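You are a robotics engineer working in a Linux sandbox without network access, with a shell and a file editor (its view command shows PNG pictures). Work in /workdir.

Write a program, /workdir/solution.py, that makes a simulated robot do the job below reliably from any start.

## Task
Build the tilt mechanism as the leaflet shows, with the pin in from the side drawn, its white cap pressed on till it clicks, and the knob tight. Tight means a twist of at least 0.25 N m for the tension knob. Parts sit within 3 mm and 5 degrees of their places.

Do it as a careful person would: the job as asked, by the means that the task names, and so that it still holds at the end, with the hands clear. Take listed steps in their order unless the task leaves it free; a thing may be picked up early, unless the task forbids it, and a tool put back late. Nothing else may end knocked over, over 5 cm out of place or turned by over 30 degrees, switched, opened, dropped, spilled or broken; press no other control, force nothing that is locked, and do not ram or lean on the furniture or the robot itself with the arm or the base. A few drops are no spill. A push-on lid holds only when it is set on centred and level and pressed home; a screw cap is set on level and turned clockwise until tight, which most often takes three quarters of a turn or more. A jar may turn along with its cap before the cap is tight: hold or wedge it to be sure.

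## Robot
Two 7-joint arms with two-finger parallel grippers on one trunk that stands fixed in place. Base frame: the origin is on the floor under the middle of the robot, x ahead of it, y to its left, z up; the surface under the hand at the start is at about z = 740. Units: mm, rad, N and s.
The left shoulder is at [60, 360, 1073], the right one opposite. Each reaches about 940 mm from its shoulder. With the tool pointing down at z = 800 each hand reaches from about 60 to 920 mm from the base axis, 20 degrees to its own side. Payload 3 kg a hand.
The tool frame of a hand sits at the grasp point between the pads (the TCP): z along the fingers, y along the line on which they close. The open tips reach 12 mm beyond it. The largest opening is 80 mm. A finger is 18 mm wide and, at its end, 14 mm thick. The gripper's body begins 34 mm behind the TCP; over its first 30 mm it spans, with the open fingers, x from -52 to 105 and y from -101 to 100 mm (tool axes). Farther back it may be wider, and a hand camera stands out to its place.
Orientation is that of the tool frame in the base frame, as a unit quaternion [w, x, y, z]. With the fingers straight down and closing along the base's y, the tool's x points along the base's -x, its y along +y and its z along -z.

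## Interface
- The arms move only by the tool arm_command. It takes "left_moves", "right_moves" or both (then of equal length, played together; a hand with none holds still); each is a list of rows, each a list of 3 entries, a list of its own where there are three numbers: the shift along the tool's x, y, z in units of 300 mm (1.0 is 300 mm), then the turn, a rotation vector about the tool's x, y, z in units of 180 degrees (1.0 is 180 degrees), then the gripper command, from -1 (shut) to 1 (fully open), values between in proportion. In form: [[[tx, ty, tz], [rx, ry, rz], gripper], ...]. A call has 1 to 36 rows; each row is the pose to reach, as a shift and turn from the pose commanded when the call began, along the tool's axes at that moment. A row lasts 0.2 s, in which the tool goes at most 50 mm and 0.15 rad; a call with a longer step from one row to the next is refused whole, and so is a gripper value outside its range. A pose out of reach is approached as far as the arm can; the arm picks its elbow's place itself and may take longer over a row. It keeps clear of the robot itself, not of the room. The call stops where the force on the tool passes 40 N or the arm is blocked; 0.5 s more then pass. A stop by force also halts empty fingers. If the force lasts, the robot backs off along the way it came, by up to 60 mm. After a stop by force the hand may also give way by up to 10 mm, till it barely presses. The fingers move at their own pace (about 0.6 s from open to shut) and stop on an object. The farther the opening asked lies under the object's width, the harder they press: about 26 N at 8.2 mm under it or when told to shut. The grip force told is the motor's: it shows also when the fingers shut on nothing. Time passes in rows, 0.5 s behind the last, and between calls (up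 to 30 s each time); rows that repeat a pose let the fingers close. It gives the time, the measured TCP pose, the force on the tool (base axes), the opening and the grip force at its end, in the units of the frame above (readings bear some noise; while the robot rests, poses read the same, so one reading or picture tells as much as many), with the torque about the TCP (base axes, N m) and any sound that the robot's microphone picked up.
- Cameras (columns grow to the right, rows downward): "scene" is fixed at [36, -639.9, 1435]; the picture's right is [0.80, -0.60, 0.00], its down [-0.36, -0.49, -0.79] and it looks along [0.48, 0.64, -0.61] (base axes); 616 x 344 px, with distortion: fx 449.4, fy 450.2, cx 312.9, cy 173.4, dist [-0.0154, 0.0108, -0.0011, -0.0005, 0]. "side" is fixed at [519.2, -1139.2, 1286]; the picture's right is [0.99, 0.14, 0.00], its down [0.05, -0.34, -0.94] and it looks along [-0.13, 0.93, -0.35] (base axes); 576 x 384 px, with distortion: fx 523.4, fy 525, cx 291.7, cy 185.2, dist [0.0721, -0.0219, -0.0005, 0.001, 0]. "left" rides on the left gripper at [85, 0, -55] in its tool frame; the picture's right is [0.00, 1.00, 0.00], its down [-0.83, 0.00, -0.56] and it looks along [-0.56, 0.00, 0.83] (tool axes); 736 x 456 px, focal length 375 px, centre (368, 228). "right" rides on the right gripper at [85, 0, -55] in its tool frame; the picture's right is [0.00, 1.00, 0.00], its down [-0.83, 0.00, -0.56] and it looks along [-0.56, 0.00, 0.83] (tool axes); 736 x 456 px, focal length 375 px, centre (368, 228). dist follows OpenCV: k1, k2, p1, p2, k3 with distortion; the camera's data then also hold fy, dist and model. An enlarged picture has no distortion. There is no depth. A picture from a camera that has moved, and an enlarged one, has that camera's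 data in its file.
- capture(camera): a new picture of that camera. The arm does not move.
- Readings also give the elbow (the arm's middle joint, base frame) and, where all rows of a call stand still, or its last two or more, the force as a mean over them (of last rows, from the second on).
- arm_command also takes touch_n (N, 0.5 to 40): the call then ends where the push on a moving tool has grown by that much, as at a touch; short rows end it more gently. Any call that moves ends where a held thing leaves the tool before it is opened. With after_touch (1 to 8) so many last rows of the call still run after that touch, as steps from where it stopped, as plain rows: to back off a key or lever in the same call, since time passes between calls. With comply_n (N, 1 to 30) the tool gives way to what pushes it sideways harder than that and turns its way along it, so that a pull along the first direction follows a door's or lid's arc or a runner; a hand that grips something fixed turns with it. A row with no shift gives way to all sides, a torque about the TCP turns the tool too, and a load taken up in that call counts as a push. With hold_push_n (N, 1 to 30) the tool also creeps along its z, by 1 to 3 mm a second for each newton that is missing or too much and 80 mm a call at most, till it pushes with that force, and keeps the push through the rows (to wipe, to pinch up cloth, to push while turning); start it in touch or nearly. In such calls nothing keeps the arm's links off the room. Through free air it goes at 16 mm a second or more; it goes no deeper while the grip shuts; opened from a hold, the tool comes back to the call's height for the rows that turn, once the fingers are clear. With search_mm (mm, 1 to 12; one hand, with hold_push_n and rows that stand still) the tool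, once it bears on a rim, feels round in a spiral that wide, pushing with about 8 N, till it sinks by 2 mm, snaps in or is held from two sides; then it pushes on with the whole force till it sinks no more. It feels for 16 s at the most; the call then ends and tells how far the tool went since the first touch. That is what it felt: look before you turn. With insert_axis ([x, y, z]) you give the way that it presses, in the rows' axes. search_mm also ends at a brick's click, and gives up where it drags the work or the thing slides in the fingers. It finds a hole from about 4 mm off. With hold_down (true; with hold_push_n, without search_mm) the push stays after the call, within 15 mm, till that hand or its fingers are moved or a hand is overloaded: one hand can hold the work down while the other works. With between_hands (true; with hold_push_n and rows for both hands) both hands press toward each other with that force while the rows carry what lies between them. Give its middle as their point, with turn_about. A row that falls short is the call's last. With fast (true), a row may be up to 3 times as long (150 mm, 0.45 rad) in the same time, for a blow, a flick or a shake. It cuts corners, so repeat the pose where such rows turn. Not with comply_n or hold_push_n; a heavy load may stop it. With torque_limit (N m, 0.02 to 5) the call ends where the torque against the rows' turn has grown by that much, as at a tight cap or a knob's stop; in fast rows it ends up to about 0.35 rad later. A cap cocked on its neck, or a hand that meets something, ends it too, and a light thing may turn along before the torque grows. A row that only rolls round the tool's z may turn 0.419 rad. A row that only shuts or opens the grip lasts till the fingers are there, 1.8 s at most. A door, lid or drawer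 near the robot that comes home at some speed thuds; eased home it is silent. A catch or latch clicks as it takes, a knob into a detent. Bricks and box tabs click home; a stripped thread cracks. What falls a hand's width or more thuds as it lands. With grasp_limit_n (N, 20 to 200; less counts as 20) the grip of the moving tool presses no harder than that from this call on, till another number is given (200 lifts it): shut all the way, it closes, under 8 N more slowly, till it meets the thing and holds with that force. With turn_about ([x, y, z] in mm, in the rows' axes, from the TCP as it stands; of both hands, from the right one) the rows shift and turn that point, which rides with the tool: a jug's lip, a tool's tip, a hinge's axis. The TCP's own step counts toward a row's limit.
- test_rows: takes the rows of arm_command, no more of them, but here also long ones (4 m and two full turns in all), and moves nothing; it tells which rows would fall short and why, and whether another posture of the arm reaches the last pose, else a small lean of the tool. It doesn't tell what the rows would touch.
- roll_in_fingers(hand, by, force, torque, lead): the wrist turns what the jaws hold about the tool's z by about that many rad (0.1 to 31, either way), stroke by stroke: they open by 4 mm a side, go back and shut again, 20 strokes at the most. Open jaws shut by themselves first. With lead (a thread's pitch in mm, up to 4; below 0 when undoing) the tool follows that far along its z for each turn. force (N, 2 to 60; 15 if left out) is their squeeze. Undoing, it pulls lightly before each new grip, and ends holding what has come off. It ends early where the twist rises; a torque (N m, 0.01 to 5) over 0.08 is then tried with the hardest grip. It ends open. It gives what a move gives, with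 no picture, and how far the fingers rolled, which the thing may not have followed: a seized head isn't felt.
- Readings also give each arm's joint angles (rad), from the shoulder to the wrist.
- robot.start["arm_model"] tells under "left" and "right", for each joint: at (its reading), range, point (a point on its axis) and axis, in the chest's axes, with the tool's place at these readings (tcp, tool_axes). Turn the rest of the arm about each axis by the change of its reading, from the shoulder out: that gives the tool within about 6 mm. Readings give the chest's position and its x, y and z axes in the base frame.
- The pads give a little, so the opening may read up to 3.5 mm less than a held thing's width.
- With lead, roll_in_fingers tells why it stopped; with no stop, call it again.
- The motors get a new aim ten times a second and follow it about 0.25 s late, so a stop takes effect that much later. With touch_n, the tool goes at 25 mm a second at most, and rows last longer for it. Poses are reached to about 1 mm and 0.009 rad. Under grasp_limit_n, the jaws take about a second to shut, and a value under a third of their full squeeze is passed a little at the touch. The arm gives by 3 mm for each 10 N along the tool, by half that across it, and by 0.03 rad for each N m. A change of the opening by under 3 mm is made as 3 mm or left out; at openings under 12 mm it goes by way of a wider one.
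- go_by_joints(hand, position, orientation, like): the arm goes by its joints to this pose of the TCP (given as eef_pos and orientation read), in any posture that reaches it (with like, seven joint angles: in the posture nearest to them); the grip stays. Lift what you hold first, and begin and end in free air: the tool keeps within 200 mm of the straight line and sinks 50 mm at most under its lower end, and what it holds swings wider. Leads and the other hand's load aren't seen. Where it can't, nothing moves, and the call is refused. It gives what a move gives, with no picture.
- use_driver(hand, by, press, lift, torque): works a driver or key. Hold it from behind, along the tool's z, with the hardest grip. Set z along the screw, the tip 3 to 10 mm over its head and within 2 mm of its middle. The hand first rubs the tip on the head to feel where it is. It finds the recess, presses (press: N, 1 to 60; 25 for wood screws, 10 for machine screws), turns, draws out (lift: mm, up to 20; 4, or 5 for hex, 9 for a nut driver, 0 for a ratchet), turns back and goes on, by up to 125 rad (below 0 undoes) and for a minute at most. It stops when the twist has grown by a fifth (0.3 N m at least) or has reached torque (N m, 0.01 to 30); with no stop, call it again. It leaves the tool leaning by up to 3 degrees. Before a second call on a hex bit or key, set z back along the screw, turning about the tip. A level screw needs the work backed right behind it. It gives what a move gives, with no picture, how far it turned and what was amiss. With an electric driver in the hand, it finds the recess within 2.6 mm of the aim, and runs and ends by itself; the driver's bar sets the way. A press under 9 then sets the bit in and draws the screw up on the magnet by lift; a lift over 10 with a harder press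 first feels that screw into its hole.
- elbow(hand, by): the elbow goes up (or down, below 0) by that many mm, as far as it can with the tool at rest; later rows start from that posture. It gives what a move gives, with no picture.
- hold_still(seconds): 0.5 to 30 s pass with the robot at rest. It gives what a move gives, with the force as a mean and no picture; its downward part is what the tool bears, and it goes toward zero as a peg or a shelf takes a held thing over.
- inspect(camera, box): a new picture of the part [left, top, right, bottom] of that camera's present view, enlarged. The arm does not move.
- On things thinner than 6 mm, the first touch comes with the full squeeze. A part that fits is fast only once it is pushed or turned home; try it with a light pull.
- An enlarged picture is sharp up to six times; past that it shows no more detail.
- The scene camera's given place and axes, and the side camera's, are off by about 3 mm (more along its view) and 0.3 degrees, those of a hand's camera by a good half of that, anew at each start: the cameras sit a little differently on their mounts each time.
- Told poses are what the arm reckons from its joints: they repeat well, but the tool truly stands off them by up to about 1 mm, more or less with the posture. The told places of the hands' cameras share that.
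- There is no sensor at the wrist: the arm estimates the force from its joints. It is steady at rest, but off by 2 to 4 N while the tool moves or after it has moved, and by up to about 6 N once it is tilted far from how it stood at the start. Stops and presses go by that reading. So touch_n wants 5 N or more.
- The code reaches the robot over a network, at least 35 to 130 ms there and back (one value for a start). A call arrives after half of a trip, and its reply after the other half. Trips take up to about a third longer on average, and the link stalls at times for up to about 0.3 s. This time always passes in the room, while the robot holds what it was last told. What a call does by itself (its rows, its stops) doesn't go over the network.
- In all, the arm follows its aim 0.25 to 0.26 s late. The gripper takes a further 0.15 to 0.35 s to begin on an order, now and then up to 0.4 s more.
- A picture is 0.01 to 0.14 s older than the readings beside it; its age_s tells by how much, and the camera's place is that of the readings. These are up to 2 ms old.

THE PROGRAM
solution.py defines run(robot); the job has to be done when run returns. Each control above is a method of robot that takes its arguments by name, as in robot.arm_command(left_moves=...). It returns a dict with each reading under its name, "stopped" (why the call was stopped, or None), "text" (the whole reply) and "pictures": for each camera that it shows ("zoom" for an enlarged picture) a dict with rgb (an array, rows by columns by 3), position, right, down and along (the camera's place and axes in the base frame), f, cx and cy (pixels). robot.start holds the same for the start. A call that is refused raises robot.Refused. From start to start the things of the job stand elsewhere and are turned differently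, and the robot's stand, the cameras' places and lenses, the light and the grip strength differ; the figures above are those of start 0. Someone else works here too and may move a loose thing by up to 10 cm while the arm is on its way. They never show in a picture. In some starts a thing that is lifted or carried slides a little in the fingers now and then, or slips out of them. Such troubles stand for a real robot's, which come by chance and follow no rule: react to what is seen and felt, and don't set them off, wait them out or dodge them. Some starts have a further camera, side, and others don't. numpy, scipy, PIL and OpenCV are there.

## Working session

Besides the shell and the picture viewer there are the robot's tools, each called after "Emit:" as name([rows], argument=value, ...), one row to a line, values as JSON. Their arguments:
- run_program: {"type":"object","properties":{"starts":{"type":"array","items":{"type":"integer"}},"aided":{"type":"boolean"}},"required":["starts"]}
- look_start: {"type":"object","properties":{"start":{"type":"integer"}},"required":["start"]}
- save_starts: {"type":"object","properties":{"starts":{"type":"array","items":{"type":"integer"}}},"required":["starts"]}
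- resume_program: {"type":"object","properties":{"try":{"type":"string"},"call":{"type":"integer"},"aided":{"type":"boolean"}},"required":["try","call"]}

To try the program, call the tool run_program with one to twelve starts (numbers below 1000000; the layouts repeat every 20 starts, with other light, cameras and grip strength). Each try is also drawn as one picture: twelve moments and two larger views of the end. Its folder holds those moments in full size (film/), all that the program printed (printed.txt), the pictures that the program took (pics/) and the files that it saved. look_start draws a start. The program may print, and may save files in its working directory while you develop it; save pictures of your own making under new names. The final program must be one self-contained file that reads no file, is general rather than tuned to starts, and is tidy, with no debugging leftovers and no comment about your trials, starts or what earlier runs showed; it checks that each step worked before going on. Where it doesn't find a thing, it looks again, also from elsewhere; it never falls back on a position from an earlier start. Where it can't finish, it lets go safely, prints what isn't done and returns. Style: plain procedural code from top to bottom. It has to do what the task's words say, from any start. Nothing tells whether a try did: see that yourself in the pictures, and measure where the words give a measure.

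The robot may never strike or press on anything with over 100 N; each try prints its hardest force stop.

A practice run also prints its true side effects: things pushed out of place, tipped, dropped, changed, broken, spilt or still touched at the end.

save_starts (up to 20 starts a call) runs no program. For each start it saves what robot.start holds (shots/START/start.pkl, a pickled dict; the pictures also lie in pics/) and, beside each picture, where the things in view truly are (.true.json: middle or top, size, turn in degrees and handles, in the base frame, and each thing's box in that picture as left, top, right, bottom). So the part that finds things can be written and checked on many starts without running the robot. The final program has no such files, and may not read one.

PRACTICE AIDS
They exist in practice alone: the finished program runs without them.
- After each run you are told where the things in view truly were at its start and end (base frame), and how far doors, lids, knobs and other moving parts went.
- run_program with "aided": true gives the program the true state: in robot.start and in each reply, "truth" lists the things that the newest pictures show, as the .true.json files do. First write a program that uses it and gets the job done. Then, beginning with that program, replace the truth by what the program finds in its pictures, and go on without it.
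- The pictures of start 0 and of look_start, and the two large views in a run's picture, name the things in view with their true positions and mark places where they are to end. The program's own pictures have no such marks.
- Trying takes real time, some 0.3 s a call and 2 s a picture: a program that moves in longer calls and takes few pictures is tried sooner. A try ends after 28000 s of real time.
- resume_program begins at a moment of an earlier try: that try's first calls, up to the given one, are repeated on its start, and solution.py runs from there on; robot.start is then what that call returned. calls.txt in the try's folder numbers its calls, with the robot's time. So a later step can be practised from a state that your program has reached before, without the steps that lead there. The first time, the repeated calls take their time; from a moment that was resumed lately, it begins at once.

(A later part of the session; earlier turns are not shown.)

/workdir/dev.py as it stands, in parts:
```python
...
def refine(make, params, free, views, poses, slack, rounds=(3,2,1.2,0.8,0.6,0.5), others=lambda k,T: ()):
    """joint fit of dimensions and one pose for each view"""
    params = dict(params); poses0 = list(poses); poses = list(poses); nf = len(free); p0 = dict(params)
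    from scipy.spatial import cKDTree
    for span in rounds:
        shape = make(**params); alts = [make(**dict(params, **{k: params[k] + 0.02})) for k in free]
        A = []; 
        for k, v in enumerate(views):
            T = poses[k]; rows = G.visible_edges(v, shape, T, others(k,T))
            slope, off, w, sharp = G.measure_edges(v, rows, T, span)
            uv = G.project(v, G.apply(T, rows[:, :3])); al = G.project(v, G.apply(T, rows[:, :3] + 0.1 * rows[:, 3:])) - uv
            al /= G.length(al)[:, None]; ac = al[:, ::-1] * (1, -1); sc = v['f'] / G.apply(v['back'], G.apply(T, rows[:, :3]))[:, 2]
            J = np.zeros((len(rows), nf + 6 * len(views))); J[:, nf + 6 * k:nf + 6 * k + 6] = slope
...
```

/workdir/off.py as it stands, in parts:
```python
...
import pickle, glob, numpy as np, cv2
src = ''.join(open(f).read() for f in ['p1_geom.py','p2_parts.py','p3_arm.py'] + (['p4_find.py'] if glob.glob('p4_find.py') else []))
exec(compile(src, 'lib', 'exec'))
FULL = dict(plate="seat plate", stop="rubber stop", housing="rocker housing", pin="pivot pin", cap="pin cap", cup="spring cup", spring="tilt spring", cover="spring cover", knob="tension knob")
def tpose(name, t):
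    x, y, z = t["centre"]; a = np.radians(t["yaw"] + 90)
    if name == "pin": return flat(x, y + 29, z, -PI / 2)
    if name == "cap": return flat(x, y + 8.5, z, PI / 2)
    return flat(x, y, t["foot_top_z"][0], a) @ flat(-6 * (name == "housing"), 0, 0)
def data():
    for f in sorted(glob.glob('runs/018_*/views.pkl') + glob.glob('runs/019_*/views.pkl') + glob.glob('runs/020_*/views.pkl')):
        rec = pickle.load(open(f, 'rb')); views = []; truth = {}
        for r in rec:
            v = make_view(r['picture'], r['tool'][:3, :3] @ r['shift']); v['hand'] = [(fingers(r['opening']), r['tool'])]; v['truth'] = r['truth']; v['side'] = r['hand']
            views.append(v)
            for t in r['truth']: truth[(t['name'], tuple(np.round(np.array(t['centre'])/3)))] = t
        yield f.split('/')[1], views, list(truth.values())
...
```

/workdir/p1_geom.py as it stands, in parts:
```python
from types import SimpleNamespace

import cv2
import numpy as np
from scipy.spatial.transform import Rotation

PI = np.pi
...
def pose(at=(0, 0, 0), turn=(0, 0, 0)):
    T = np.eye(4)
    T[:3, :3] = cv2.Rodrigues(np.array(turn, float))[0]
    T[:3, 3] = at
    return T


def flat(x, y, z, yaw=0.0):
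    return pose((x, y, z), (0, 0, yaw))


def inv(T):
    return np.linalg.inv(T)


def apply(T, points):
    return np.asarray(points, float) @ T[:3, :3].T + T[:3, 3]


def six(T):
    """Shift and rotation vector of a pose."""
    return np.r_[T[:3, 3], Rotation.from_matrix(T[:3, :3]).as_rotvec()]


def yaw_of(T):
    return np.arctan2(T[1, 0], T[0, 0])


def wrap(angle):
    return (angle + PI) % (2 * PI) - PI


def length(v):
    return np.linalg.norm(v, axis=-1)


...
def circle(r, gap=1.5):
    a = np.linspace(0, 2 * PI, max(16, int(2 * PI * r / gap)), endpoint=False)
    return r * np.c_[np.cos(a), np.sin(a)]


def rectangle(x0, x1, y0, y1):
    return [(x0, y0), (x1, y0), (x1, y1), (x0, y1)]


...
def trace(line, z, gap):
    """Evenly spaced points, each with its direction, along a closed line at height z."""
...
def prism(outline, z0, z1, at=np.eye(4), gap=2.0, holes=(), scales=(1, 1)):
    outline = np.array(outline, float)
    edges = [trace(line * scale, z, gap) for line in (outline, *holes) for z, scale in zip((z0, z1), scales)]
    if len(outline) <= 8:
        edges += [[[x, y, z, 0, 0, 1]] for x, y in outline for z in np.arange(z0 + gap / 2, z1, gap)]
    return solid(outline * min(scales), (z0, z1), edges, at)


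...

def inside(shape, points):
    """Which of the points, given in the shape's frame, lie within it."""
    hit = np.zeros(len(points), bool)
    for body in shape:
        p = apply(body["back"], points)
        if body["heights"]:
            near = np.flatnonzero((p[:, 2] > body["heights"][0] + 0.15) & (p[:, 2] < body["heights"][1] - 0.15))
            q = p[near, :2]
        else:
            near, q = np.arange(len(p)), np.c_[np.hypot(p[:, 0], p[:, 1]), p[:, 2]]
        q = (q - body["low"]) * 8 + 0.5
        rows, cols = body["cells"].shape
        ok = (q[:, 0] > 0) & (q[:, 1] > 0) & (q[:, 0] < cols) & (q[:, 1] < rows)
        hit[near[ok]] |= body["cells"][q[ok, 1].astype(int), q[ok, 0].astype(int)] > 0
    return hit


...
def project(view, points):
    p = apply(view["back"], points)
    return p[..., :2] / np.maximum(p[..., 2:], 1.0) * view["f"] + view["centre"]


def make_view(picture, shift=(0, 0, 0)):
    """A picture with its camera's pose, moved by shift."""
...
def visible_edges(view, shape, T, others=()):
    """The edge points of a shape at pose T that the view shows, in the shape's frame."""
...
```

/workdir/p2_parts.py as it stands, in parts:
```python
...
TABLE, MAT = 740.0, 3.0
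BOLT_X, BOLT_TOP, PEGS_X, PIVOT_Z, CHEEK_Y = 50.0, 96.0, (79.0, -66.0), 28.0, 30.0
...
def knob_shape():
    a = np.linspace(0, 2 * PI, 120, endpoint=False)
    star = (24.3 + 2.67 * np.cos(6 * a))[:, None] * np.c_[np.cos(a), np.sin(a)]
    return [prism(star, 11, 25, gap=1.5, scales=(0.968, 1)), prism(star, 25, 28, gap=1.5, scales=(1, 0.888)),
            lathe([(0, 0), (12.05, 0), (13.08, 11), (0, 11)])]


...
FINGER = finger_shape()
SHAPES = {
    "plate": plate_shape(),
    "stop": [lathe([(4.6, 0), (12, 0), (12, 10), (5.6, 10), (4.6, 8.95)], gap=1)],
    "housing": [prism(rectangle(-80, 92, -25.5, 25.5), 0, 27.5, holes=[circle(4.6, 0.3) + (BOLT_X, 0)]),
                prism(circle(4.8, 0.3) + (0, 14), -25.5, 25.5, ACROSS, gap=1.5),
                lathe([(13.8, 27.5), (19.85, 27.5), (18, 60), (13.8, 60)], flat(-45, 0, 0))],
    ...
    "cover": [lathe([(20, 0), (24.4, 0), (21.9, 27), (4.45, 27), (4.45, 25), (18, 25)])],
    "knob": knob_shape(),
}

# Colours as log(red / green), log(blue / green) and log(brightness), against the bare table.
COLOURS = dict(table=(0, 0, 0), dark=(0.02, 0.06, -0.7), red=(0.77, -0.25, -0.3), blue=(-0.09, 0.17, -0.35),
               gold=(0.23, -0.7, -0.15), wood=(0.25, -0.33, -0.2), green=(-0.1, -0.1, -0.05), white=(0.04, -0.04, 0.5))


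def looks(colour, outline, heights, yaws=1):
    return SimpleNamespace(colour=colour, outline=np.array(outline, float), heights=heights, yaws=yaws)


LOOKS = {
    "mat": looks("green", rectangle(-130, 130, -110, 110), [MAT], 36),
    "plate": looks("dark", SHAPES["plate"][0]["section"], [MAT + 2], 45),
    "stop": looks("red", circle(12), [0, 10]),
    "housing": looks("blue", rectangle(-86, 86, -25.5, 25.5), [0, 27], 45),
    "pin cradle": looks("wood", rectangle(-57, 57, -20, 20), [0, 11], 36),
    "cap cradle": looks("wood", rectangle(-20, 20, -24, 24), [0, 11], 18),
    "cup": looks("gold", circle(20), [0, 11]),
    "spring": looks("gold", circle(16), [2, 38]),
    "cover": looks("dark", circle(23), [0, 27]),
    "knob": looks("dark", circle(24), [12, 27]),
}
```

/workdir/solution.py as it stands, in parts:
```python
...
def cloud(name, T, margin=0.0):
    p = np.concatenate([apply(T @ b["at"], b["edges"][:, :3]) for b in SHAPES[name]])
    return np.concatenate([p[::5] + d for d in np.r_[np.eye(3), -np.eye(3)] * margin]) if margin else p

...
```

```bash
cd /workdir && python - <<'E'
s = open('p2_parts.py').read()
s = s[:s.index('\n# Colours as log')]
s = s.replace('''    "knob": knob_shape(),
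}''', '''    "knob": knob_shape(),
}
CRADLES = {
    "pin": [prism(rectangle(-23, 91, -20, 20), -30, -19), prism(rectangle(5, 65, -9, 9), -19, -3)],
    "cap": [prism(rectangle(-28.5, 11.5, -24, 24), -29, -18), prism(rectangle(-15, -2, -13, 13), -18, -5)],
}''')
s += '''
# Colours as log(red / green), log(blue / green) and log(brightness), against the bare table.
COLOURS = dict(table=(0, 0, 0), dark=(0.02, 0.06, -0.7), red=(0.77, -0.25, -0.3), blue=(-0.09, 0.17, -0.35),
               gold=(0.23, -0.7, -0.15), wood=(0.25, -0.33, -0.2), green=(-0.1, -0.1, -0.05), white=(0.04, -0.04, 0.5))


def looks(colour, outline, heights, yaws=1, middle=(0, 0, 0), alike=(0,)):
    """How a thing shows from above: an outline of one colour between two heights, to be tried at so many
    yaws; where that outline's middle is in the thing's frame; and the turns that leave it much the same."""
    return SimpleNamespace(colour=colour, outline=np.array(outline, float), heights=heights, yaws=yaws,
                           middle=pose(middle), alike=[pose(middle, (0, 0, a)) @ inv(pose(middle)) for a in alike])


LOOKS = {   # the pin and the cap are told by their wooden cradles
    "mat": looks("green", rectangle(-130, 130, -110, 110), [MAT], 36),
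    "plate": looks("dark", SHAPES["plate"][0]["section"], [MAT + 2], 45, alike=(0, PI)),
    "stop": looks("red", circle(12), [0, 10]),
    "housing": looks("blue", rectangle(-86, 86, -25.5, 25.5), [0, 27], 45, (6, 0, 0), (0, PI)),
    "pin": looks("wood", rectangle(-57, 57, -20, 20), [0, 11], 36, (34, 0, -30), (0, PI)),
    "cap": looks("wood", rectangle(-20, 20, -24, 24), [0, 11], 18, (-8.5, 0, -29), np.arange(4) * PI / 2),
    "cup": looks("gold", circle(20), [0, 11]),
    "spring": looks("gold", circle(16), [2, 38], alike=np.arange(8) * PI / 4),
    "cover": looks("dark", circle(23), [0, 27]),
    "knob": looks("dark", circle(24), [12, 27], alike=np.arange(3) * PI / 9),
}


def handling(width, force, folds, grips, entry=0.0, drop=0.0):
    """How a part is held: its width, the squeeze, its symmetry about the upright, and tool poses in its frame,
    the best first; how far from its seat it first meets the others, and how far above the seat it is let go."""
    return SimpleNamespace(width=width, force=force, grips=grips, entry=entry, drop=drop,
                           folds=[flat(0, 0, 0, 2 * PI * k / folds) for k in range(folds)])


def leaning(height, tilts=(0, -0.15, -0.3)):
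    return [down((0, 0, height), 0, tilt) for tilt in tilts]


PARTS = {
    "plate": handling(60, 200, 1, [down((-15, 0, 33)), down((3, 0, 33), PI)]),
    "stop": handling(24, 20, 24, leaning(15, (0, 0.18, -0.15, -0.3)), 9),
    "housing": handling(37, 200, 1, [down((-45, 0, 54), s * a) for a in (1.57, 1.2, 1.95) for s in (1, -1)], 82),
    "pin": handling(18, 20, 1, [down((-14, 0, 4), 0, -0.33)], 72),
    "cap": handling(18, 20, 1, [down((-14.5, 0, 8.5), 0, -0.33)], 11.5),
    "cup": handling(40, 20, 24, leaning(15), 54.5, 9),
    "spring": handling(32, 20, 24, leaning(34), 51.5),
    "cover": handling(45, 20, 24, leaning(22), 35.3),
    "knob": handling(46, 20, 6, leaning(24), 2),
}
SEATS = {   # in the plate's frame, whose x points to the bolt's end
    "stops": [flat(x, 0, 4) for x in PEGS_X],
    "housing": flat(0, 0, 14),
    "pin": flat(0, CHEEK_Y, PIVOT_Z - 0.3, -PI / 2),
    "cap": flat(0, -CHEEK_Y - 0.5, PIVOT_Z - 0.7, PI / 2),
    "cup": flat(BOLT_X, 0, 41.5),
    "spring": flat(BOLT_X, 0, 44.5),
    "cover": flat(BOLT_X, 0, 60.7),
    "knob": flat(BOLT_X, 0, 94.6),
}
KNOB_HOME_Z, THREAD_PITCH = 87.7, 1.25


def hand_boxes(shut, wide):
    """Boxes (x, y and z ranges, in the tool's frame) round the hand, with the jaws between these openings."""
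    a, b = shut / 2, wide / 2
    finger = np.array([(-8.6, 8.6, a, b + 14.4, -6, 12), (-10, 10, a + 8, b + 25.5, -34, -6)])
    body = [(-18, 18, -100, 100, -70, -34), (-27, 27, -100, 100, -100, -70), (-52, -28, -16, 16, -80, -44),
            (72, 108, -13, 13, -81, -49), (29, 84, -13, 13, -94, -74), (-55, 55, -55, 55, -260, -94)]
    return np.r_[finger, finger[:, [0, 1, 3, 2, 4, 5]] * (1, 1, -1, -1, 1, 1), body]
'''
open('p2_parts.py', 'w').write(s)

s = open('p1_geom.py').read()
s = s.replace('''def wrap(angle):''', '''def level(T):
    return flat(*T[:3, 3], yaw_of(T))


def shifted(T, by):
    return pose(by) @ T


def at_height(T, z):
    return shifted(T, (0, 0, z - T[2, 3]))


def down(at, yaw=0.0, tilt=0.0):
    """A tool pose with the fingers down and the camera looking toward yaw; tilt raises the camera."""
    return flat(*at, yaw) @ pose(turn=(0, tilt, 0)) @ pose(turn=(0, PI, 0))


def apart(A, B):
    """How far two poses are apart, in mm, with a radian counted as 80."""
    return length(six(inv(A) @ B) * (1, 1, 1, 80, 80, 80))


def wrap(angle):''')
s = s.replace("from types import SimpleNamespace\n", "import re\nfrom types import SimpleNamespace\n").replace("from scipy.spatial.transform", "from scipy.spatial import cKDTree\nfrom scipy.spatial.transform")
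s = s.replace('''def inside(shape, points):''', '''def cloud(shape, T):
    return np.concatenate([apply(T @ body["at"], body["edges"][::2, :3]) for body in shape])


def inside(shape, points):''')
open('p1_geom.py', 'w').write(s)
E
cat > p3_arm.py <<'E'


# ---------------------------------------------------------------- moving and looking

SHOULDER = {"left": np.array([60.0, 360, 1073]), "right": np.array([60.0, -360, 1073])}
SIDE = {"left": 1, "right": -1}
OTHER = {"left": "right", "right": "left"}
state = SimpleNamespace()


class Setback(Exception):
    """A step did not work and may be tried again."""


def call(control, **arguments):
    try:
        reply = getattr(state.robot, control)(**arguments)
    except state.robot.Refused as why:
        raise Setback(f"{control} was refused: {why}")
    state.reading = {**state.reading, **reply}
    state.clicks += bool(re.search("heard.*(snap|click)", reply["text"]))
    return reply


def tool(hand):
    w, x, y, z = state.reading[hand + "_orientation"]
    return pose(state.reading[hand + "_eef_pos"], Rotation.from_quat([x, y, z, w]).as_rotvec())


def opening(hand):
    return state.reading[hand + "_opening"]


def wrist_turn(hand, T):
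    """The yaw at the middle of the wrist's range for a tool pose, and the pose's yaw from there."""
    x, y, _ = T[:3, 3] - 207 * T[:3, 2] - SHOULDER[hand]
    middle = np.arctan2(y, x) - SIDE[hand] * PI / 4
    return middle, wrap(np.arctan2(-T[0, 1], T[1, 1]) - middle)


def stretch(hand, T):
    """The distance from shoulder to wrist at a tool pose."""
    x, y, z = apply(inv(T), SHOULDER[hand])
    return np.hypot(np.hypot(x, y) - 88, z + 207)


def posture(hand, goal):
    """The joint angles for a tool pose with the elbow upright, or None where the arm has none."""
    arm = {key: np.array(value, float) for key, value in state.robot.start["arm_model"][hand].items()}
    middle, turn = wrist_turn(hand, goal)
    q = np.array([-SIDE[hand] * middle - PI / 4, 0.3, 0, 2.0, 0, 0.8, SIDE[hand] * turn - PI / 4])
    for _ in range(12):
        T, axes, points = pose(state.robot.start["chest position"]), [], []
        for point, axis, angle in zip(arm["point"], arm["axis"], q - arm["at"]):
            axes.append(T[:3, :3] @ axis)
            points.append(apply(T, point))
            T = T @ pose(point, axis * angle) @ pose(-point)
        at, R = apply(T, arm["tcp"]), T[:3, :3] @ arm["tool_axes"].T
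        miss = np.r_[goal[:3, 3] - at, 200 * np.cross(R.T, goal[:3, :3].T).sum(0)]
        if length(miss) < 1:
            return q if ((q > arm["range"][:, 0] + 0.12) & (q < arm["range"][:, 1] - 0.12)).all() else None
        slope = np.c_[np.cross(axes, at - np.array(points)), 400 * np.array(axes)] * (np.arange(7) != 2)[:, None]
        q += np.clip(np.linalg.solve(slope @ slope.T + np.eye(7), slope @ miss), -0.5, 0.5)
    return None


def way(hand, start, goal, step=40.0):
    """Poses from start to goal, on a straight line and round the way that the wrist can turn."""
    a, b = (sum(wrist_turn(hand, T)) for T in (start, goal))
    lean = flat(0, 0, 0, -a) @ start
    bend = six(inv(lean) @ flat(0, 0, 0, -b) @ goal)[3:]
    shift = goal[:3, 3] - start[:3, 3]
    count = int(max(length(shift) / step, np.hypot(b - a, length(bend)) / min(0.13, step / 150))) + 1
    poses = []
    for t in np.arange(1, count + 1) / count:
        T = flat(0, 0, 0, a + t * (b - a)) @ lean @ pose(turn=t * bend)
        T[:3, 3] = start[:3, 3] + t * shift
        poses.append(T)
    return poses


def commanded(hand):
    """The pose that rows count from: the last aim, blended with the reading unless the arm fell short."""
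    off = 0.4 * six(inv(state.aim[hand]) @ tool(hand))
    return state.aim[hand] @ pose(off[:3], off[3:]) if apart(state.aim[hand], tool(hand)) < 2.5 else tool(hand)


def row(hand, step):
    """The row for a step, which is a pose in the tool's frame."""
    return [list(six(step)[:3] / 300), list(six(step)[3:] / PI), state.jaws[hand] / 40 - 1]


def move(goals, step=40.0, **options):
    """Move one hand or both straight to their goals. Tells why the move was cut short, or None."""
    ways = {hand: way(hand, commanded(hand), goal, step) for hand, goal in goals.items()}
    count = max(map(len, ways.values()))
    for first in range(0, count, 14):
        rows = {}
        for hand, poses in ways.items():
            start, poses = commanded(hand), (poses + poses[-1:] * count)[first:min(first + 14, count)]
            if first and apart(start, poses[0]) > step + 25:
                return "out of reach"
            rows[hand + "_moves"], state.aim[hand] = [row(hand, inv(start) @ T) for T in poses], poses[-1]
        stopped = call("arm_command", **rows, **options)["stopped"]
        for hand in goals:
            check_hold(hand)
        if stopped:
            return stopped
    return None


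def go(hand, goal, within=3.0, step=40.0, **options):
    """Move through free air, and correct until the tool is within so many mm of the goal."""
    for _ in range(4):
        stopped = move({hand: goal}, step, **options)
        if stopped:
            raise Setback(f"the {hand} hand was stopped: {stopped}")
        if apart(tool(hand), goal) < within:
            return
    if apart(tool(hand), goal) > within + 3:
        raise Setback(f"the {hand} hand falls short")


def creep(hand, goal, within=3.0):
    """Go slowly, stopping at a touch."""
    go(hand, goal, within, 20, touch_n=12)


def set_jaws(hand, width, force=200):
    state.jaws[hand] = float(np.clip(width, 0, 80))
    call("arm_command", grasp_limit_n=force, **{hand + "_moves": [row(hand, np.eye(4))] * 2})


def check_hold(hand):
    """Notice that a part has left the fingers."""
    if hand in state.held and opening(hand) < PARTS[state.held[hand].name].width - 8:
        raise Setback(f"the {state.held.pop(hand).name} has slipped out of the fingers")


def fingers(width):
    """Both fingers, in the tool's frame."""
    return [dict(body, at=T @ body["at"], back=body["back"] @ inv(T))
            for T in (flat(0, width / 2, 0), flat(0, -width / 2, 0, PI)) for body in FINGER]


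def calibrate(hand):
    """Find where a hand's camera truly sits, from where it shows the hand's own fingers."""
    view = make_view(call("capture", camera=hand)["pictures"][hand])
    T, share = fit([view], fingers(opening(hand)), tool(hand), [2.5, 1.5, 2.5, 0.002, 0.001, 0.002], reach=6)
    if share > state.cameras[hand].share:
        state.cameras[hand] = SimpleNamespace(
            share=share, mount=inv(tool(hand)) @ view["T"], shift=-six(inv(tool(hand)) @ T)[:3], f=view["f"],
            centre=view["centre"], size=np.array(view["rgb"].shape[1::-1]))


def look(hand, points=None):
    """A view from a hand's camera: the whole of it, or enlarged to the part that shows the points."""
    camera = state.cameras[hand]
    if points is None:
        picture = call("capture", camera=hand)["pictures"][hand]
    else:
        uv = np.clip(project(dict(vars(camera), back=inv(tool(hand) @ camera.mount)), points), 0, camera.size)
        size = camera.size * np.clip((np.ptp(uv, axis=0) / camera.size).max(), 1 / 6, 1)
        low = np.clip((uv.min(0) + uv.max(0) - size) / 2, 0, camera.size - size)
        picture = call("inspect", camera=hand, box=[int(v) for v in np.r_[low, low + size]])["pictures"]["zoom"]
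    view = make_view(picture, tool(hand)[:3, :3] @ camera.shift)
    view["hand"] = [(fingers(opening(hand)), tool(hand))]
    return view
E
cat > p4_find.py <<'E'


# ---------------------------------------------------------------- finding things on the table

CELL, CORNER, CELLS = 3.0, np.array([150.0, -650.0]), (334, 467)     # a grid over the table, x by y
SURE = 0.5                                                          # the share of edges that makes a match
VIEWPOINTS = [(620, 190, 0.4), (450, 190, 0.4), (690, 230, 0.2), (540, 320, 0.4), (380, 290, 0.4), (680, 130, 0.4),
              (530, 130, 0.2)]                                       # x, y to the hand's own side, tilt


def colour_map(view, grey):
    """The number of the nearest of COLOURS for each pixel, given the table's grey; -1 where the hand hides it."""
    r, g, b = np.moveaxis(np.log((view["soft"] + 4) / (grey + 4)), 2, 0)
    tone = np.stack([r - g, b - g, (r + g + b) / 3], 2)
    labels = np.argmin([length((tone - colour) / (1, 1, 5)) for colour in COLOURS.values()], 0).astype(np.float32)
    for shape, T in view["hand"]:
        for body in shape:
            hull = cv2.convexHull(project(view, cloud([body], T)).astype(np.int32))
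            cv2.polylines(cv2.fillConvexPoly(labels, hull, -1), [hull], True, -1, 20)
    return labels


def footprint(view, colour, heights):
    """Over the grid: 1 where the view shows the colour at all of these heights, -1 where not, 0 where it can't tell."""
    lens, layers = np.r_[np.c_[np.eye(2) * view["f"], view["centre"]], [[0, 0, 1]]], []
    for z in heights:
        cell_to_pixel = lens @ view["back"][:3] @ [[0, CELL, CORNER[0]], [CELL, 0, CORNER[1]], [0, 0, TABLE + z], [0, 0, 1]]
        seen = cv2.warpPerspective(view["labels"], cell_to_pixel, CELLS[::-1], borderValue=-1,
                                   flags=cv2.INTER_NEAREST | cv2.WARP_INVERSE_MAP)
        layers.append(np.where(seen == list(COLOURS).index(colour), 1, np.where(seen < 0, 0, -1)))
    return np.min(layers, 0).astype(np.float32)


def leaflet_cells(view):
    """The cells of the grid that the leaflet covers or hides."""
    return np.maximum.accumulate(cv2.blur(np.maximum(footprint(view, "white", [0]), 0), (15, 15)) > 0.4, 0)


def leaflet_cloud(cells):
    """Points on a leaflet that leans back from the near edge of those cells."""
    columns = np.flatnonzero(cells.any(0))[::4]
    foot = np.c_[CORNER + CELL * np.c_[cells.argmax(0)[columns], columns], np.full(len(columns), TABLE)]
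    return (foot[:, None] + np.arange(0, 270, 12)[:, None] * (0.7, 0, 1)).reshape(-1, 3)


def sightings(view, name):
    """Rough poses, each after its score, at which the view shows the colour and the outline of a thing."""
    sign = LOOKS[name]
    cells = cv2.GaussianBlur(footprint(view, sign.colour, sign.heights) * ~view["leaflet"], (0, 0), 0.7)
    half = int(length(sign.outline).max() / CELL) + 5
    marked = np.argwhere(cells > 0.5)
    if len(marked) < 10:
        return []
    low, high = np.maximum(marked.min(0) - half, 0), marked.max(0) + half
    yaws, scores, found = np.linspace(0, PI, sign.yaws, endpoint=False), [], []
    for yaw in yaws:
        corners = (sign.outline @ flat(0, 0, 0, yaw)[:2, :2].T / CELL + half)[:, ::-1]
        body = cv2.fillPoly(np.zeros((2 * half + 1,) * 2, np.float32), [np.round(corners * 16).astype(np.int32)], 1, shift=4)
        core, rim = cv2.erode(body, None), cv2.dilate(body, None, iterations=2) - body
        scores.append(cv2.filter2D(cells[low[0]:high[0], low[1]:high[1]], -1, core / core.sum() - rim / rim.sum(),
                                   borderType=cv2.BORDER_CONSTANT))
    best = np.max(scores, 0)
    while len(found) < 3 and best.max() > 1.15:
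        i, j = np.unravel_index(best.argmax(), best.shape)
        T = flat(*(CORNER + CELL * (low + (i, j))), TABLE, yaws[np.argmax([score[i, j] for score in scores])])
        found.append((best[i, j], on_ground(T) @ inv(sign.middle)))
        cv2.circle(best, (int(j), int(i)), half, 0, -1)
    return found


def on_ground(T):
    """The pose put at the height of the table, or of the mat where that lies under it."""
    on_mat = any((np.abs(apply(inv(mat), T[:3, 3])[:2]) < (130, 110)).all() for mat in state.places["mat"])
    return at_height(T, TABLE + MAT * on_mat)


def middle_of(name, T):
    return (T @ LOOKS[name].middle)[:2, 3]


def plate():
    return state.places["plate"][0]


def built_parts():
    """The shape and pose of each part that is on the plate."""
    return [(SHAPES[name], plate() @ seat) for name, seat in state.built]


def see(hand, name, guess, shift=1.5, tilt=0.004, spin=0.02, starts=(np.eye(4),), others=(), reach=4.0):
    """The pose of a part in a close view, and how well it matches. Each start is a pose from the guess."""
    shape, slack = SHAPES[name], [shift, shift, min(shift, 1.5), tilt, tilt, spin]
    if name in ("pin", "cap"):
        slack[3] = 0
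    elif name in ("stop", "cup", "cover"):
        slack[5] = 0
    elif name in ("spring", "knob") and len(starts) > 1:
        slack[5] = yaw_of(starts[1]) / 2
    points = np.concatenate([cloud(shape, guess @ start)[::3] for start in starts])
    view = look(hand, np.concatenate([points + side * (reach + 2) for side in np.r_[np.eye(3), -np.eye(3)]]))
    return max((fit([view], shape, guess @ start, slack, others, reach) for start in starts), key=lambda match: match[1])


def notice(hand, view, names):
    """Enter in state.places what a whole view shows of these things where they were not known to be."""
    view["labels"] = colour_map(view, state.grey[hand])
    view["leaflet"] = leaflet_cells(view)
    if not state.places["mat"]:
        state.places["mat"] = [T for _, T in sightings(view, "mat")[:1]]
    matches, confirmed = [], []
    for name in names:
        for score, guess in sightings(view, name):
            near = [T for other, poses in state.places.items() if other in SHAPES for T in poses
                    if length(middle_of(other, T) - middle_of(name, guess)) < 9]
            taken = name != "plate" and any(length(T[:2, 3] - guess[:2, 3]) < 45 for T in state.places["plate"])
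            confirmed += near
            if not near and not taken:
                T, share = see(hand, name, guess, 3, spin=0.08, starts=LOOKS[name].alike, reach=6)
                matches.append((share, name, level(T)))
    entered = []
    for share, name, T in sorted(matches, key=lambda match: -match[0]):
        if share < SURE or any(length(middle_of(name, T) - at) < 20 for at in entered):
            continue
        known = state.places[name]
        stale = [k for k, old in enumerate(known) if not any(old is sure for sure in confirmed)]
        if len(known) < state.wanted[name]:
            known.append(T)
        elif stale:
            known[min(stale, key=lambda k: length(known[k][:2, 3] - T[:2, 3]))] = T
        confirmed.append(T)
        entered.append(middle_of(name, T))
        if name in CRADLES:
            state.fixed = np.r_[state.fixed, cloud(CRADLES[name], T)]


def loose_names():
    """The kinds of part that should be lying about."""
    return [name for name, count in state.wanted.items() if count]


def survey(at_least=0):
    """Look over the table from one viewpoint after another till every loose part is found."""
    for number, (x, y, tilt) in enumerate(VIEWPOINTS):
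        missing = [name for name in loose_names() if len(state.places[name]) < state.wanted[name]]
        if not missing and state.places["mat"] and number >= at_least:
            return
        for hand in SIDE:
            rise(hand, 1060)
        move({hand: down((x, SIDE[hand] * y, 1060), 0, tilt) for hand in SIDE})
        for hand in SIDE:
            if state.cameras[hand].share < 0.65 and hand not in state.held:
                calibrate(hand)
            view = look(hand)
            state.grey.setdefault(hand, np.median(view["soft"].reshape(-1, 3), 0))
            notice(hand, view, loose_names())
            if number < at_least:
                state.fixed = np.r_[state.fixed, leaflet_cloud(view["leaflet"])]


def locate(name):
    """The known places of a kind of part, looked for afresh if there are none."""
    if not state.places[name]:
        survey()
    if not state.places[name]:
        raise Setback(f"the {name} is nowhere to be seen")
    return state.places[name]


def check_plate(hand):
    """Measure where the plate is; where it has gone from its place, find it again and tell so."""
    held = [(SHAPES[held.name], tool(side) @ held.pose) for side, held in state.held.items()]
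    T, share = see(hand, "plate", plate(), spin=0.012, others=built_parts() + held)
    if share < SURE:
        T, share = see(hand, "plate", plate(), 5, spin=0.06, others=built_parts() + held, reach=12)
    if share < SURE:
        state.places["plate"] = []
        raise Setback("the plate is not where it was")
    state.places["plate"] = [level(T)]


def check_grip(hand):
    """Measure how the held part sits in the fingers."""
    held = state.held[hand]
    T, share = see(hand, held.name, tool(hand) @ held.pose, tilt=0.03)
    if share < SURE + 0.1 or apart(T, tool(hand) @ held.pose) > 4:
        T, share = see(hand, held.name, T, 4, 0.15, 0.1, reach=9)
    if share < SURE - 0.05:
        raise Setback(f"the {held.name} can't be made out in the fingers")
    held.pose = inv(tool(hand)) @ T
E
cat > p5_job.py <<'E'


# ---------------------------------------------------------------- planning

OVER_ALL = TABLE + MAT + BOLT_TOP + 13      # what is carried passes at this height
JAW_ROOM = 14                               # the jaws open this much wider than a part


def obstacles(but=None):
    things = [(SHAPES[name], T) for name in SHAPES for T in state.places[name] if T is not but]
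    return np.concatenate([state.fixed] + [cloud(*thing) for thing in things + built_parts() * len(state.places["plate"])])


def clearance(T, boxes, points):
    """The distance from the boxes of a hand at tool pose T to the nearest of the points."""
    p = apply(inv(T), points[length(points[:, :2] - T[:2, 3]) < 190])[:, None]
    return length(np.maximum(np.maximum(boxes[:, ::2] - p, p - boxes[:, 1::2]), 0)).min(initial=100)


def rest_pose(hand):
    return down((540, state.places["mat"][0][1, 3] + SIDE[hand] * 380, 1050))


def easiest(hand, name, poses, points):
    """The cost and the number of the tool pose that the arm reaches best, with the most room round it."""
    boxes, costs = hand_boxes(PARTS[name].width, PARTS[name].width + JAW_ROOM), []
    for T in poses:
        gap = clearance(T, boxes, points)
        costs.append(4 * max(0, 1 - gap / 16) ** 2 + 6 * (gap < 2) + 0.15 * wrist_turn(hand, T)[1] ** 2
                     + (stretch(hand, T) / 700) ** 8 + apart(tool(hand), T) / 1000)
    for k in np.argsort(costs):
        T = poses[k]
        if stretch(hand, T) < 705 and length((T - rest_pose(OTHER[hand]))[:2, 3]) > 230:
            if all(posture(hand, shifted(T, (0, 0, up))) is not None for up in (0, 110)):
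                return costs[k], k
    return np.inf, 0


def plan_grasp(name, places, target, grips, hands):
    """The best way to take a part from one of the places to the target (None: anywhere), or None."""
    folds, best = PARTS[name].folds, SimpleNamespace(cost=np.inf)
    for place in places:
        points = obstacles(but=place)
        for hand in hands:
            for rank, grip in enumerate(grips):
                cost, k = easiest(hand, name, [level(place) @ fold @ grip for fold in folds], points)
                if target is not None and cost < best.cost:
                    cost += easiest(hand, name, [target @ fold @ grip for fold in folds], points)[0]
                if cost + 0.4 * rank < best.cost:
                    best = SimpleNamespace(cost=cost + 0.4 * rank, hand=hand, place=place, grip=folds[k] @ grip)
    return best if best.cost < np.inf else None


def free_places(name, yaws):
    """Poses on the bare table beside the mat where a part has room, the nearest to the mat first."""
    mat, near = state.places["mat"][0], cKDTree(obstacles()[:, :2])
    spots = [(x, y) for x in range(-180, 61, 20) for y in range(-280, 281, 20)]
    for x, y in sorted(spots, key=lambda spot: np.hypot(spot[0] + 80, spot[1])):
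        for yaw in yaws:
            T = flat(*(mat[:2, 3] + (x, y)), TABLE, yaw)
            outline = cloud(SHAPES[name], T)[::3]
            off_mat = (np.abs(apply(inv(mat), outline)[:, :2]) > (138, 118)).any(1).all()
            if off_mat and near.query(outline[:, :2])[0].min() > 22:
                yield T


def work_place():
    """Where the plate is to stand: on the mat, bolt end away, with room round it and in both arms' reach."""
    mat, near = state.places["mat"][0], cKDTree(obstacles(but=plate())[:, :2])
    outline = trace(SHAPES["plate"][0]["section"], 0, 6)[:, :2]
    sides = np.array([(x, y) for x in (-30, 0, 30) for y in (-90, -60, 60, 90)])

    def cost(at):
        gaps = np.array([near.query(at + points)[0].min() for points in (outline, sides)])
        far = [length(at + (BOLT_X, 0) - shoulder[:2]) - 740 for shoulder in SHOULDER.values()]
        return length(at - mat[:2, 3]) + 3 * max(0, *far) + np.maximum(0, 25 - gaps) ** 2 @ (1, 0.3)
    spots = [mat[:2, 3] + (x, y) for x in range(-66, 31, 6) for y in range(-60, 61, 6)]
    return flat(*min(spots, key=cost), TABLE + MAT)


# ---------------------------------------------------------------- carrying

def rise(hand, z):
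    if tool(hand)[2, 3] < z - 3:
        go(hand, at_height(tool(hand), z), 6)


def raise_elbow(hand):
    """Bring an elbow that has drifted sideways back upright, high above the work."""
    if abs(state.reading[hand + "_joint angles"][2]) > 0.45:
        rise(hand, 950)
        q = posture(hand, tool(hand))
        if q is not None:
            call("go_by_joints", hand=hand, position=state.reading[hand + "_eef_pos"],
                 orientation=state.reading[hand + "_orientation"], like=q.tolist())
            check_hold(hand)


def above(hand, goal):
    """The goal lifted till the fingers, and what they hold, are over everything on the table."""
    lowest = goal[2, 3] - 14
    if hand in state.held:
        lowest = min(lowest, cloud(SHAPES[state.held[hand].name], goal @ state.held[hand].pose)[:, 2].min())
    return shifted(goal, (0, 0, max(0, OVER_ALL - lowest)))


def travel(hand, goal):
    """Go up, then across to the pose above the goal, higher where the leaflet is in the way."""
    start, end, boxes = above(hand, tool(hand)), above(hand, goal), hand_boxes(0, 80)
    z = min(start[2, 3], end[2, 3])
    while z < 1060 and min(clearance(at_height(T, z), boxes, state.fixed) for T in way(hand, start, end, 20)) < 12:
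        z += 20
    rise(hand, max(z, start[2, 3]))
    raise_elbow(hand)
    go(hand, at_height(end, max(z, end[2, 3])), 6)
    raise_elbow(hand)
    if apart(tool(hand), end) > 6:
        go(hand, end, 6, 20)


def rest(hand):
    if apart(tool(hand), rest_pose(hand)) > 10:
        travel(hand, rest_pose(hand))


def pick_up(name, target, grips=None, hands=SIDE):
    """Take a part in a grip in which it can reach the target. Tells the hand, or None if no such grip is in reach."""
    part = PARTS[name]
    for looks_taken in range(6):
        plan = plan_grasp(name, locate(name), target, grips or part.grips, hands)
        if not plan:
            return None
        hand, grasp = plan.hand, level(plan.place) @ plan.grip
        if looks_taken and apart(tool(hand), above(hand, grasp)) < 30:
            break
        rest(OTHER[hand])
        state.jaws[hand] = 80.0
        travel(hand, grasp)
        view, known = look(hand), state.places[name]
        T, share = see(hand, name, plan.place, 2.5, spin=0.04, starts=LOOKS[name].alike, others=around(name), reach=5)
        known[:] = [old for old in known if old is not plan.place] + [level(T)] * (share > SURE)
        notice(hand, view, loose_names())
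    else:
        raise Setback(f"the {name} does not stay in its place")
    set_jaws(hand, part.width + JAW_ROOM)
    creep(hand, shifted(grasp, (0, 0, 28)))
    T, share = see(hand, name, plan.place, others=around(name))
    if share < SURE - 0.05 or apart(T, plan.place) > 8:
        raise Setback(f"the {name} is not under the hand")
    grasp = level(T) @ plan.grip
    move({hand: grasp}, 10, touch_n=8)
    if apart(tool(hand), grasp) > 4:
        raise Setback(f"the fingers met something beside the {name}")
    set_jaws(hand, part.width + 4)
    set_jaws(hand, 0, 20)
    if abs(opening(hand) - part.width) > 5:
        set_jaws(hand, part.width + JAW_ROOM)
        raise Setback(f"the fingers missed the {name}")
    if part.force > 20:
        set_jaws(hand, 0, part.force)
    state.held[hand] = SimpleNamespace(name=name, pose=inv(tool(hand)) @ level(T), source=plan.place)
    state.places[name] = [old for old in state.places[name] if old is not plan.place]
    return hand


def around(name):
    """What may hide some of a part's edges."""
    if not state.places["plate"]:
        return []
    return built_parts() + [(SHAPES["plate"], plate())] * (name != "plate")


def let_go(hand):
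    """Open the jaws and go straight up. Tells where the part was left."""
    held = state.held.pop(hand)
    T = tool(hand) @ held.pose
    set_jaws(hand, opening(hand) + JAW_ROOM - 2)
    go(hand, shifted(tool(hand), (0, 0, 55)), 6, 20)
    return T


def best_fold(hand, target):
    """The turn of the held part, among those alike, in which the hand best brings it to the target."""
    held = state.held[hand]
    folds = PARTS[held.name].folds
    cost, k = easiest(hand, held.name, [target @ fold @ inv(held.pose) for fold in folds], obstacles())
    if cost == np.inf:
        raise Setback(f"the {hand} hand can't bring the {held.name} to its place")
    return folds[k]


def set_down(hand, target):
    """Lower the held part, which is above the target, till it stands there, and let it go."""
    name = state.held[hand].name
    check_grip(hand)
    creep(hand, shifted(target, (0, 0, 8)) @ inv(state.held[hand].pose))
    move({hand: shifted(target, (0, 0, -1.5)) @ inv(state.held[hand].pose)}, 5, touch_n=8)
    if (tool(hand) @ state.held[hand].pose)[2, 3] > target[2, 3] + 4:
        raise Setback(f"something is in the way of the {name}")
    state.places[name].append(at_height(level(let_go(hand)), target[2, 3]))


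def put_aside(hand, target):
    target = target @ best_fold(hand, target)
    travel(hand, target @ inv(state.held[hand].pose))
    set_down(hand, target)


def fetch(name, target, grips=None, hands=SIDE):
    """Get a part in hand for the target, if need be by way of a place from which it can be taken so."""
    hand = next((hand for hand, held in state.held.items() if held.name == name), None)
    hand = hand or pick_up(name, target, grips, hands)
    if hand:
        return hand
    yaws = [0] if len(PARTS[name].folds) > 1 else yaw_of(target) + np.array([0, 0.8, -0.8, 1.6, -1.6])
    for spot, _ in zip(free_places(name, yaws), range(40)):
        if plan_grasp(name, [spot], target, grips or PARTS[name].grips, hands):
            hand = pick_up(name, spot)
            if hand:
                put_aside(hand, spot)
                hand = pick_up(name, target, grips, hands)
            if hand:
                return hand
    raise Setback(f"neither hand can take the {name} to its place")


# ---------------------------------------------------------------- the steps of the leaflet

NUDGES = [(0, 0), (0, 0), (1, 0), (-1, 0), (0, 1), (0, -1)]      # mm off the aim, try after try


def place_plate():
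    """Stand the plate so that the left hand reaches the pin's side and the right hand the cap's."""
    if "plate" not in [held.name for held in state.held.values()]:
        locate("plate")
        state.work_place = work_place()
        if apart(plate(), state.work_place) < 12:
            return
    hand = fetch("plate", state.work_place)
    held, points = state.held[hand], obstacles()
    goal, near, top = state.work_place @ inv(held.pose), cKDTree(points[:, :2]), TABLE + MAT
    for T in way(hand, tool(hand), goal, 12):
        for under in near.query_ball_point(cloud(SHAPES["plate"][:1], T @ held.pose)[:, :2], 15):
            top = points[under, 2].max(initial=top)
    z = goal[2, 3] + min(top, OVER_ALL) + 14 - TABLE - MAT
    go(hand, at_height(tool(hand), z), 6, 15)
    go(hand, at_height(goal, z), 6, 15)
    set_down(hand, state.work_place)
    check_plate(hand)
    if apart(plate(), state.work_place) > 20:
        raise Setback("the plate does not stand where it should")


def short_of(name, seat, by):
    """The pose of a part that has this far to go to its seat."""
    return plate() @ seat @ pose((-by, 0, 0) if name in CRADLES else (0, 0, by))


def still_to_go(hand, seat):
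    held = state.held[hand]
    x, _, z = (inv(plate() @ seat) @ tool(hand) @ held.pose)[:3, 3]
    return -x if held.name in CRADLES else z


def tool_short_of(hand, seat, by):
    return short_of(state.held[hand].name, seat, by) @ inv(state.held[hand].pose)


def line_up(hand, seat):
    """Bring the held part in line with its seat, a little before it meets anything. Tells the seat as it is aimed at."""
    name = state.held[hand].name
    seat, back = seat @ best_fold(hand, plate() @ seat), PARTS[name].entry + 12
    if apart(tool(hand), tool_short_of(hand, seat, back)) > 25:
        travel(hand, tool_short_of(hand, seat, back))
    for _ in range(3):
        check_plate(hand)
        check_grip(hand)
        if apart(tool(hand), tool_short_of(hand, seat, back)) < 10:
            break
        creep(hand, at_height(tool_short_of(hand, seat, back), tool(hand)[2, 3]), 6)
        creep(hand, tool_short_of(hand, seat, back))
    return seat


def lower_onto(hand, seat):
    """Lower the held part over its peg or the bolt, down to its seat."""
    name = state.held[hand].name
    part = PARTS[name]
    for nudge in NUDGES:
        aim = pose((*nudge, 0)) @ line_up(hand, seat)
        creep(hand, tool_short_of(hand, aim, part.entry + 3), 0.8)
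        for push in (8, 16):
            move({hand: tool_short_of(hand, aim, part.drop - 1.5)}, 10, touch_n=push)
            if still_to_go(hand, aim) < part.drop + 2:
                return
            if still_to_go(hand, aim) > part.entry - 4:
                break
        go(hand, tool_short_of(hand, aim, part.entry + 12), 6, 15)
    raise Setback(f"the {name} does not go on")


def check_seated(hand, name, seat, guess):
    """Look whether a part that was let go is in its seat; if it isn't, it counts as loose again."""
    check_plate(hand)
    seat = seat @ flat(0, 0, 0, yaw_of(inv(plate() @ seat) @ guess) * (name not in CRADLES and name != "housing"))
    T, share = see(hand, name, plate() @ seat, tilt=0.03, others=around(name))
    off = six(inv(plate() @ seat) @ T)
    if share < SURE - 0.1 or length(off[:3]) > 3 or length(off[3:5]) > 0.08:
        state.places[name] += [T] * (share > SURE)
        raise Setback(f"the {name} is not in its seat")
    state.built.append((name, seat))
    state.wanted[name] -= 1


def stack(name, seat):
    """Fetch a part that goes on from above, and seat it."""
    locate("plate")
    hand = fetch(name, short_of(name, seat, PARTS[name].drop))
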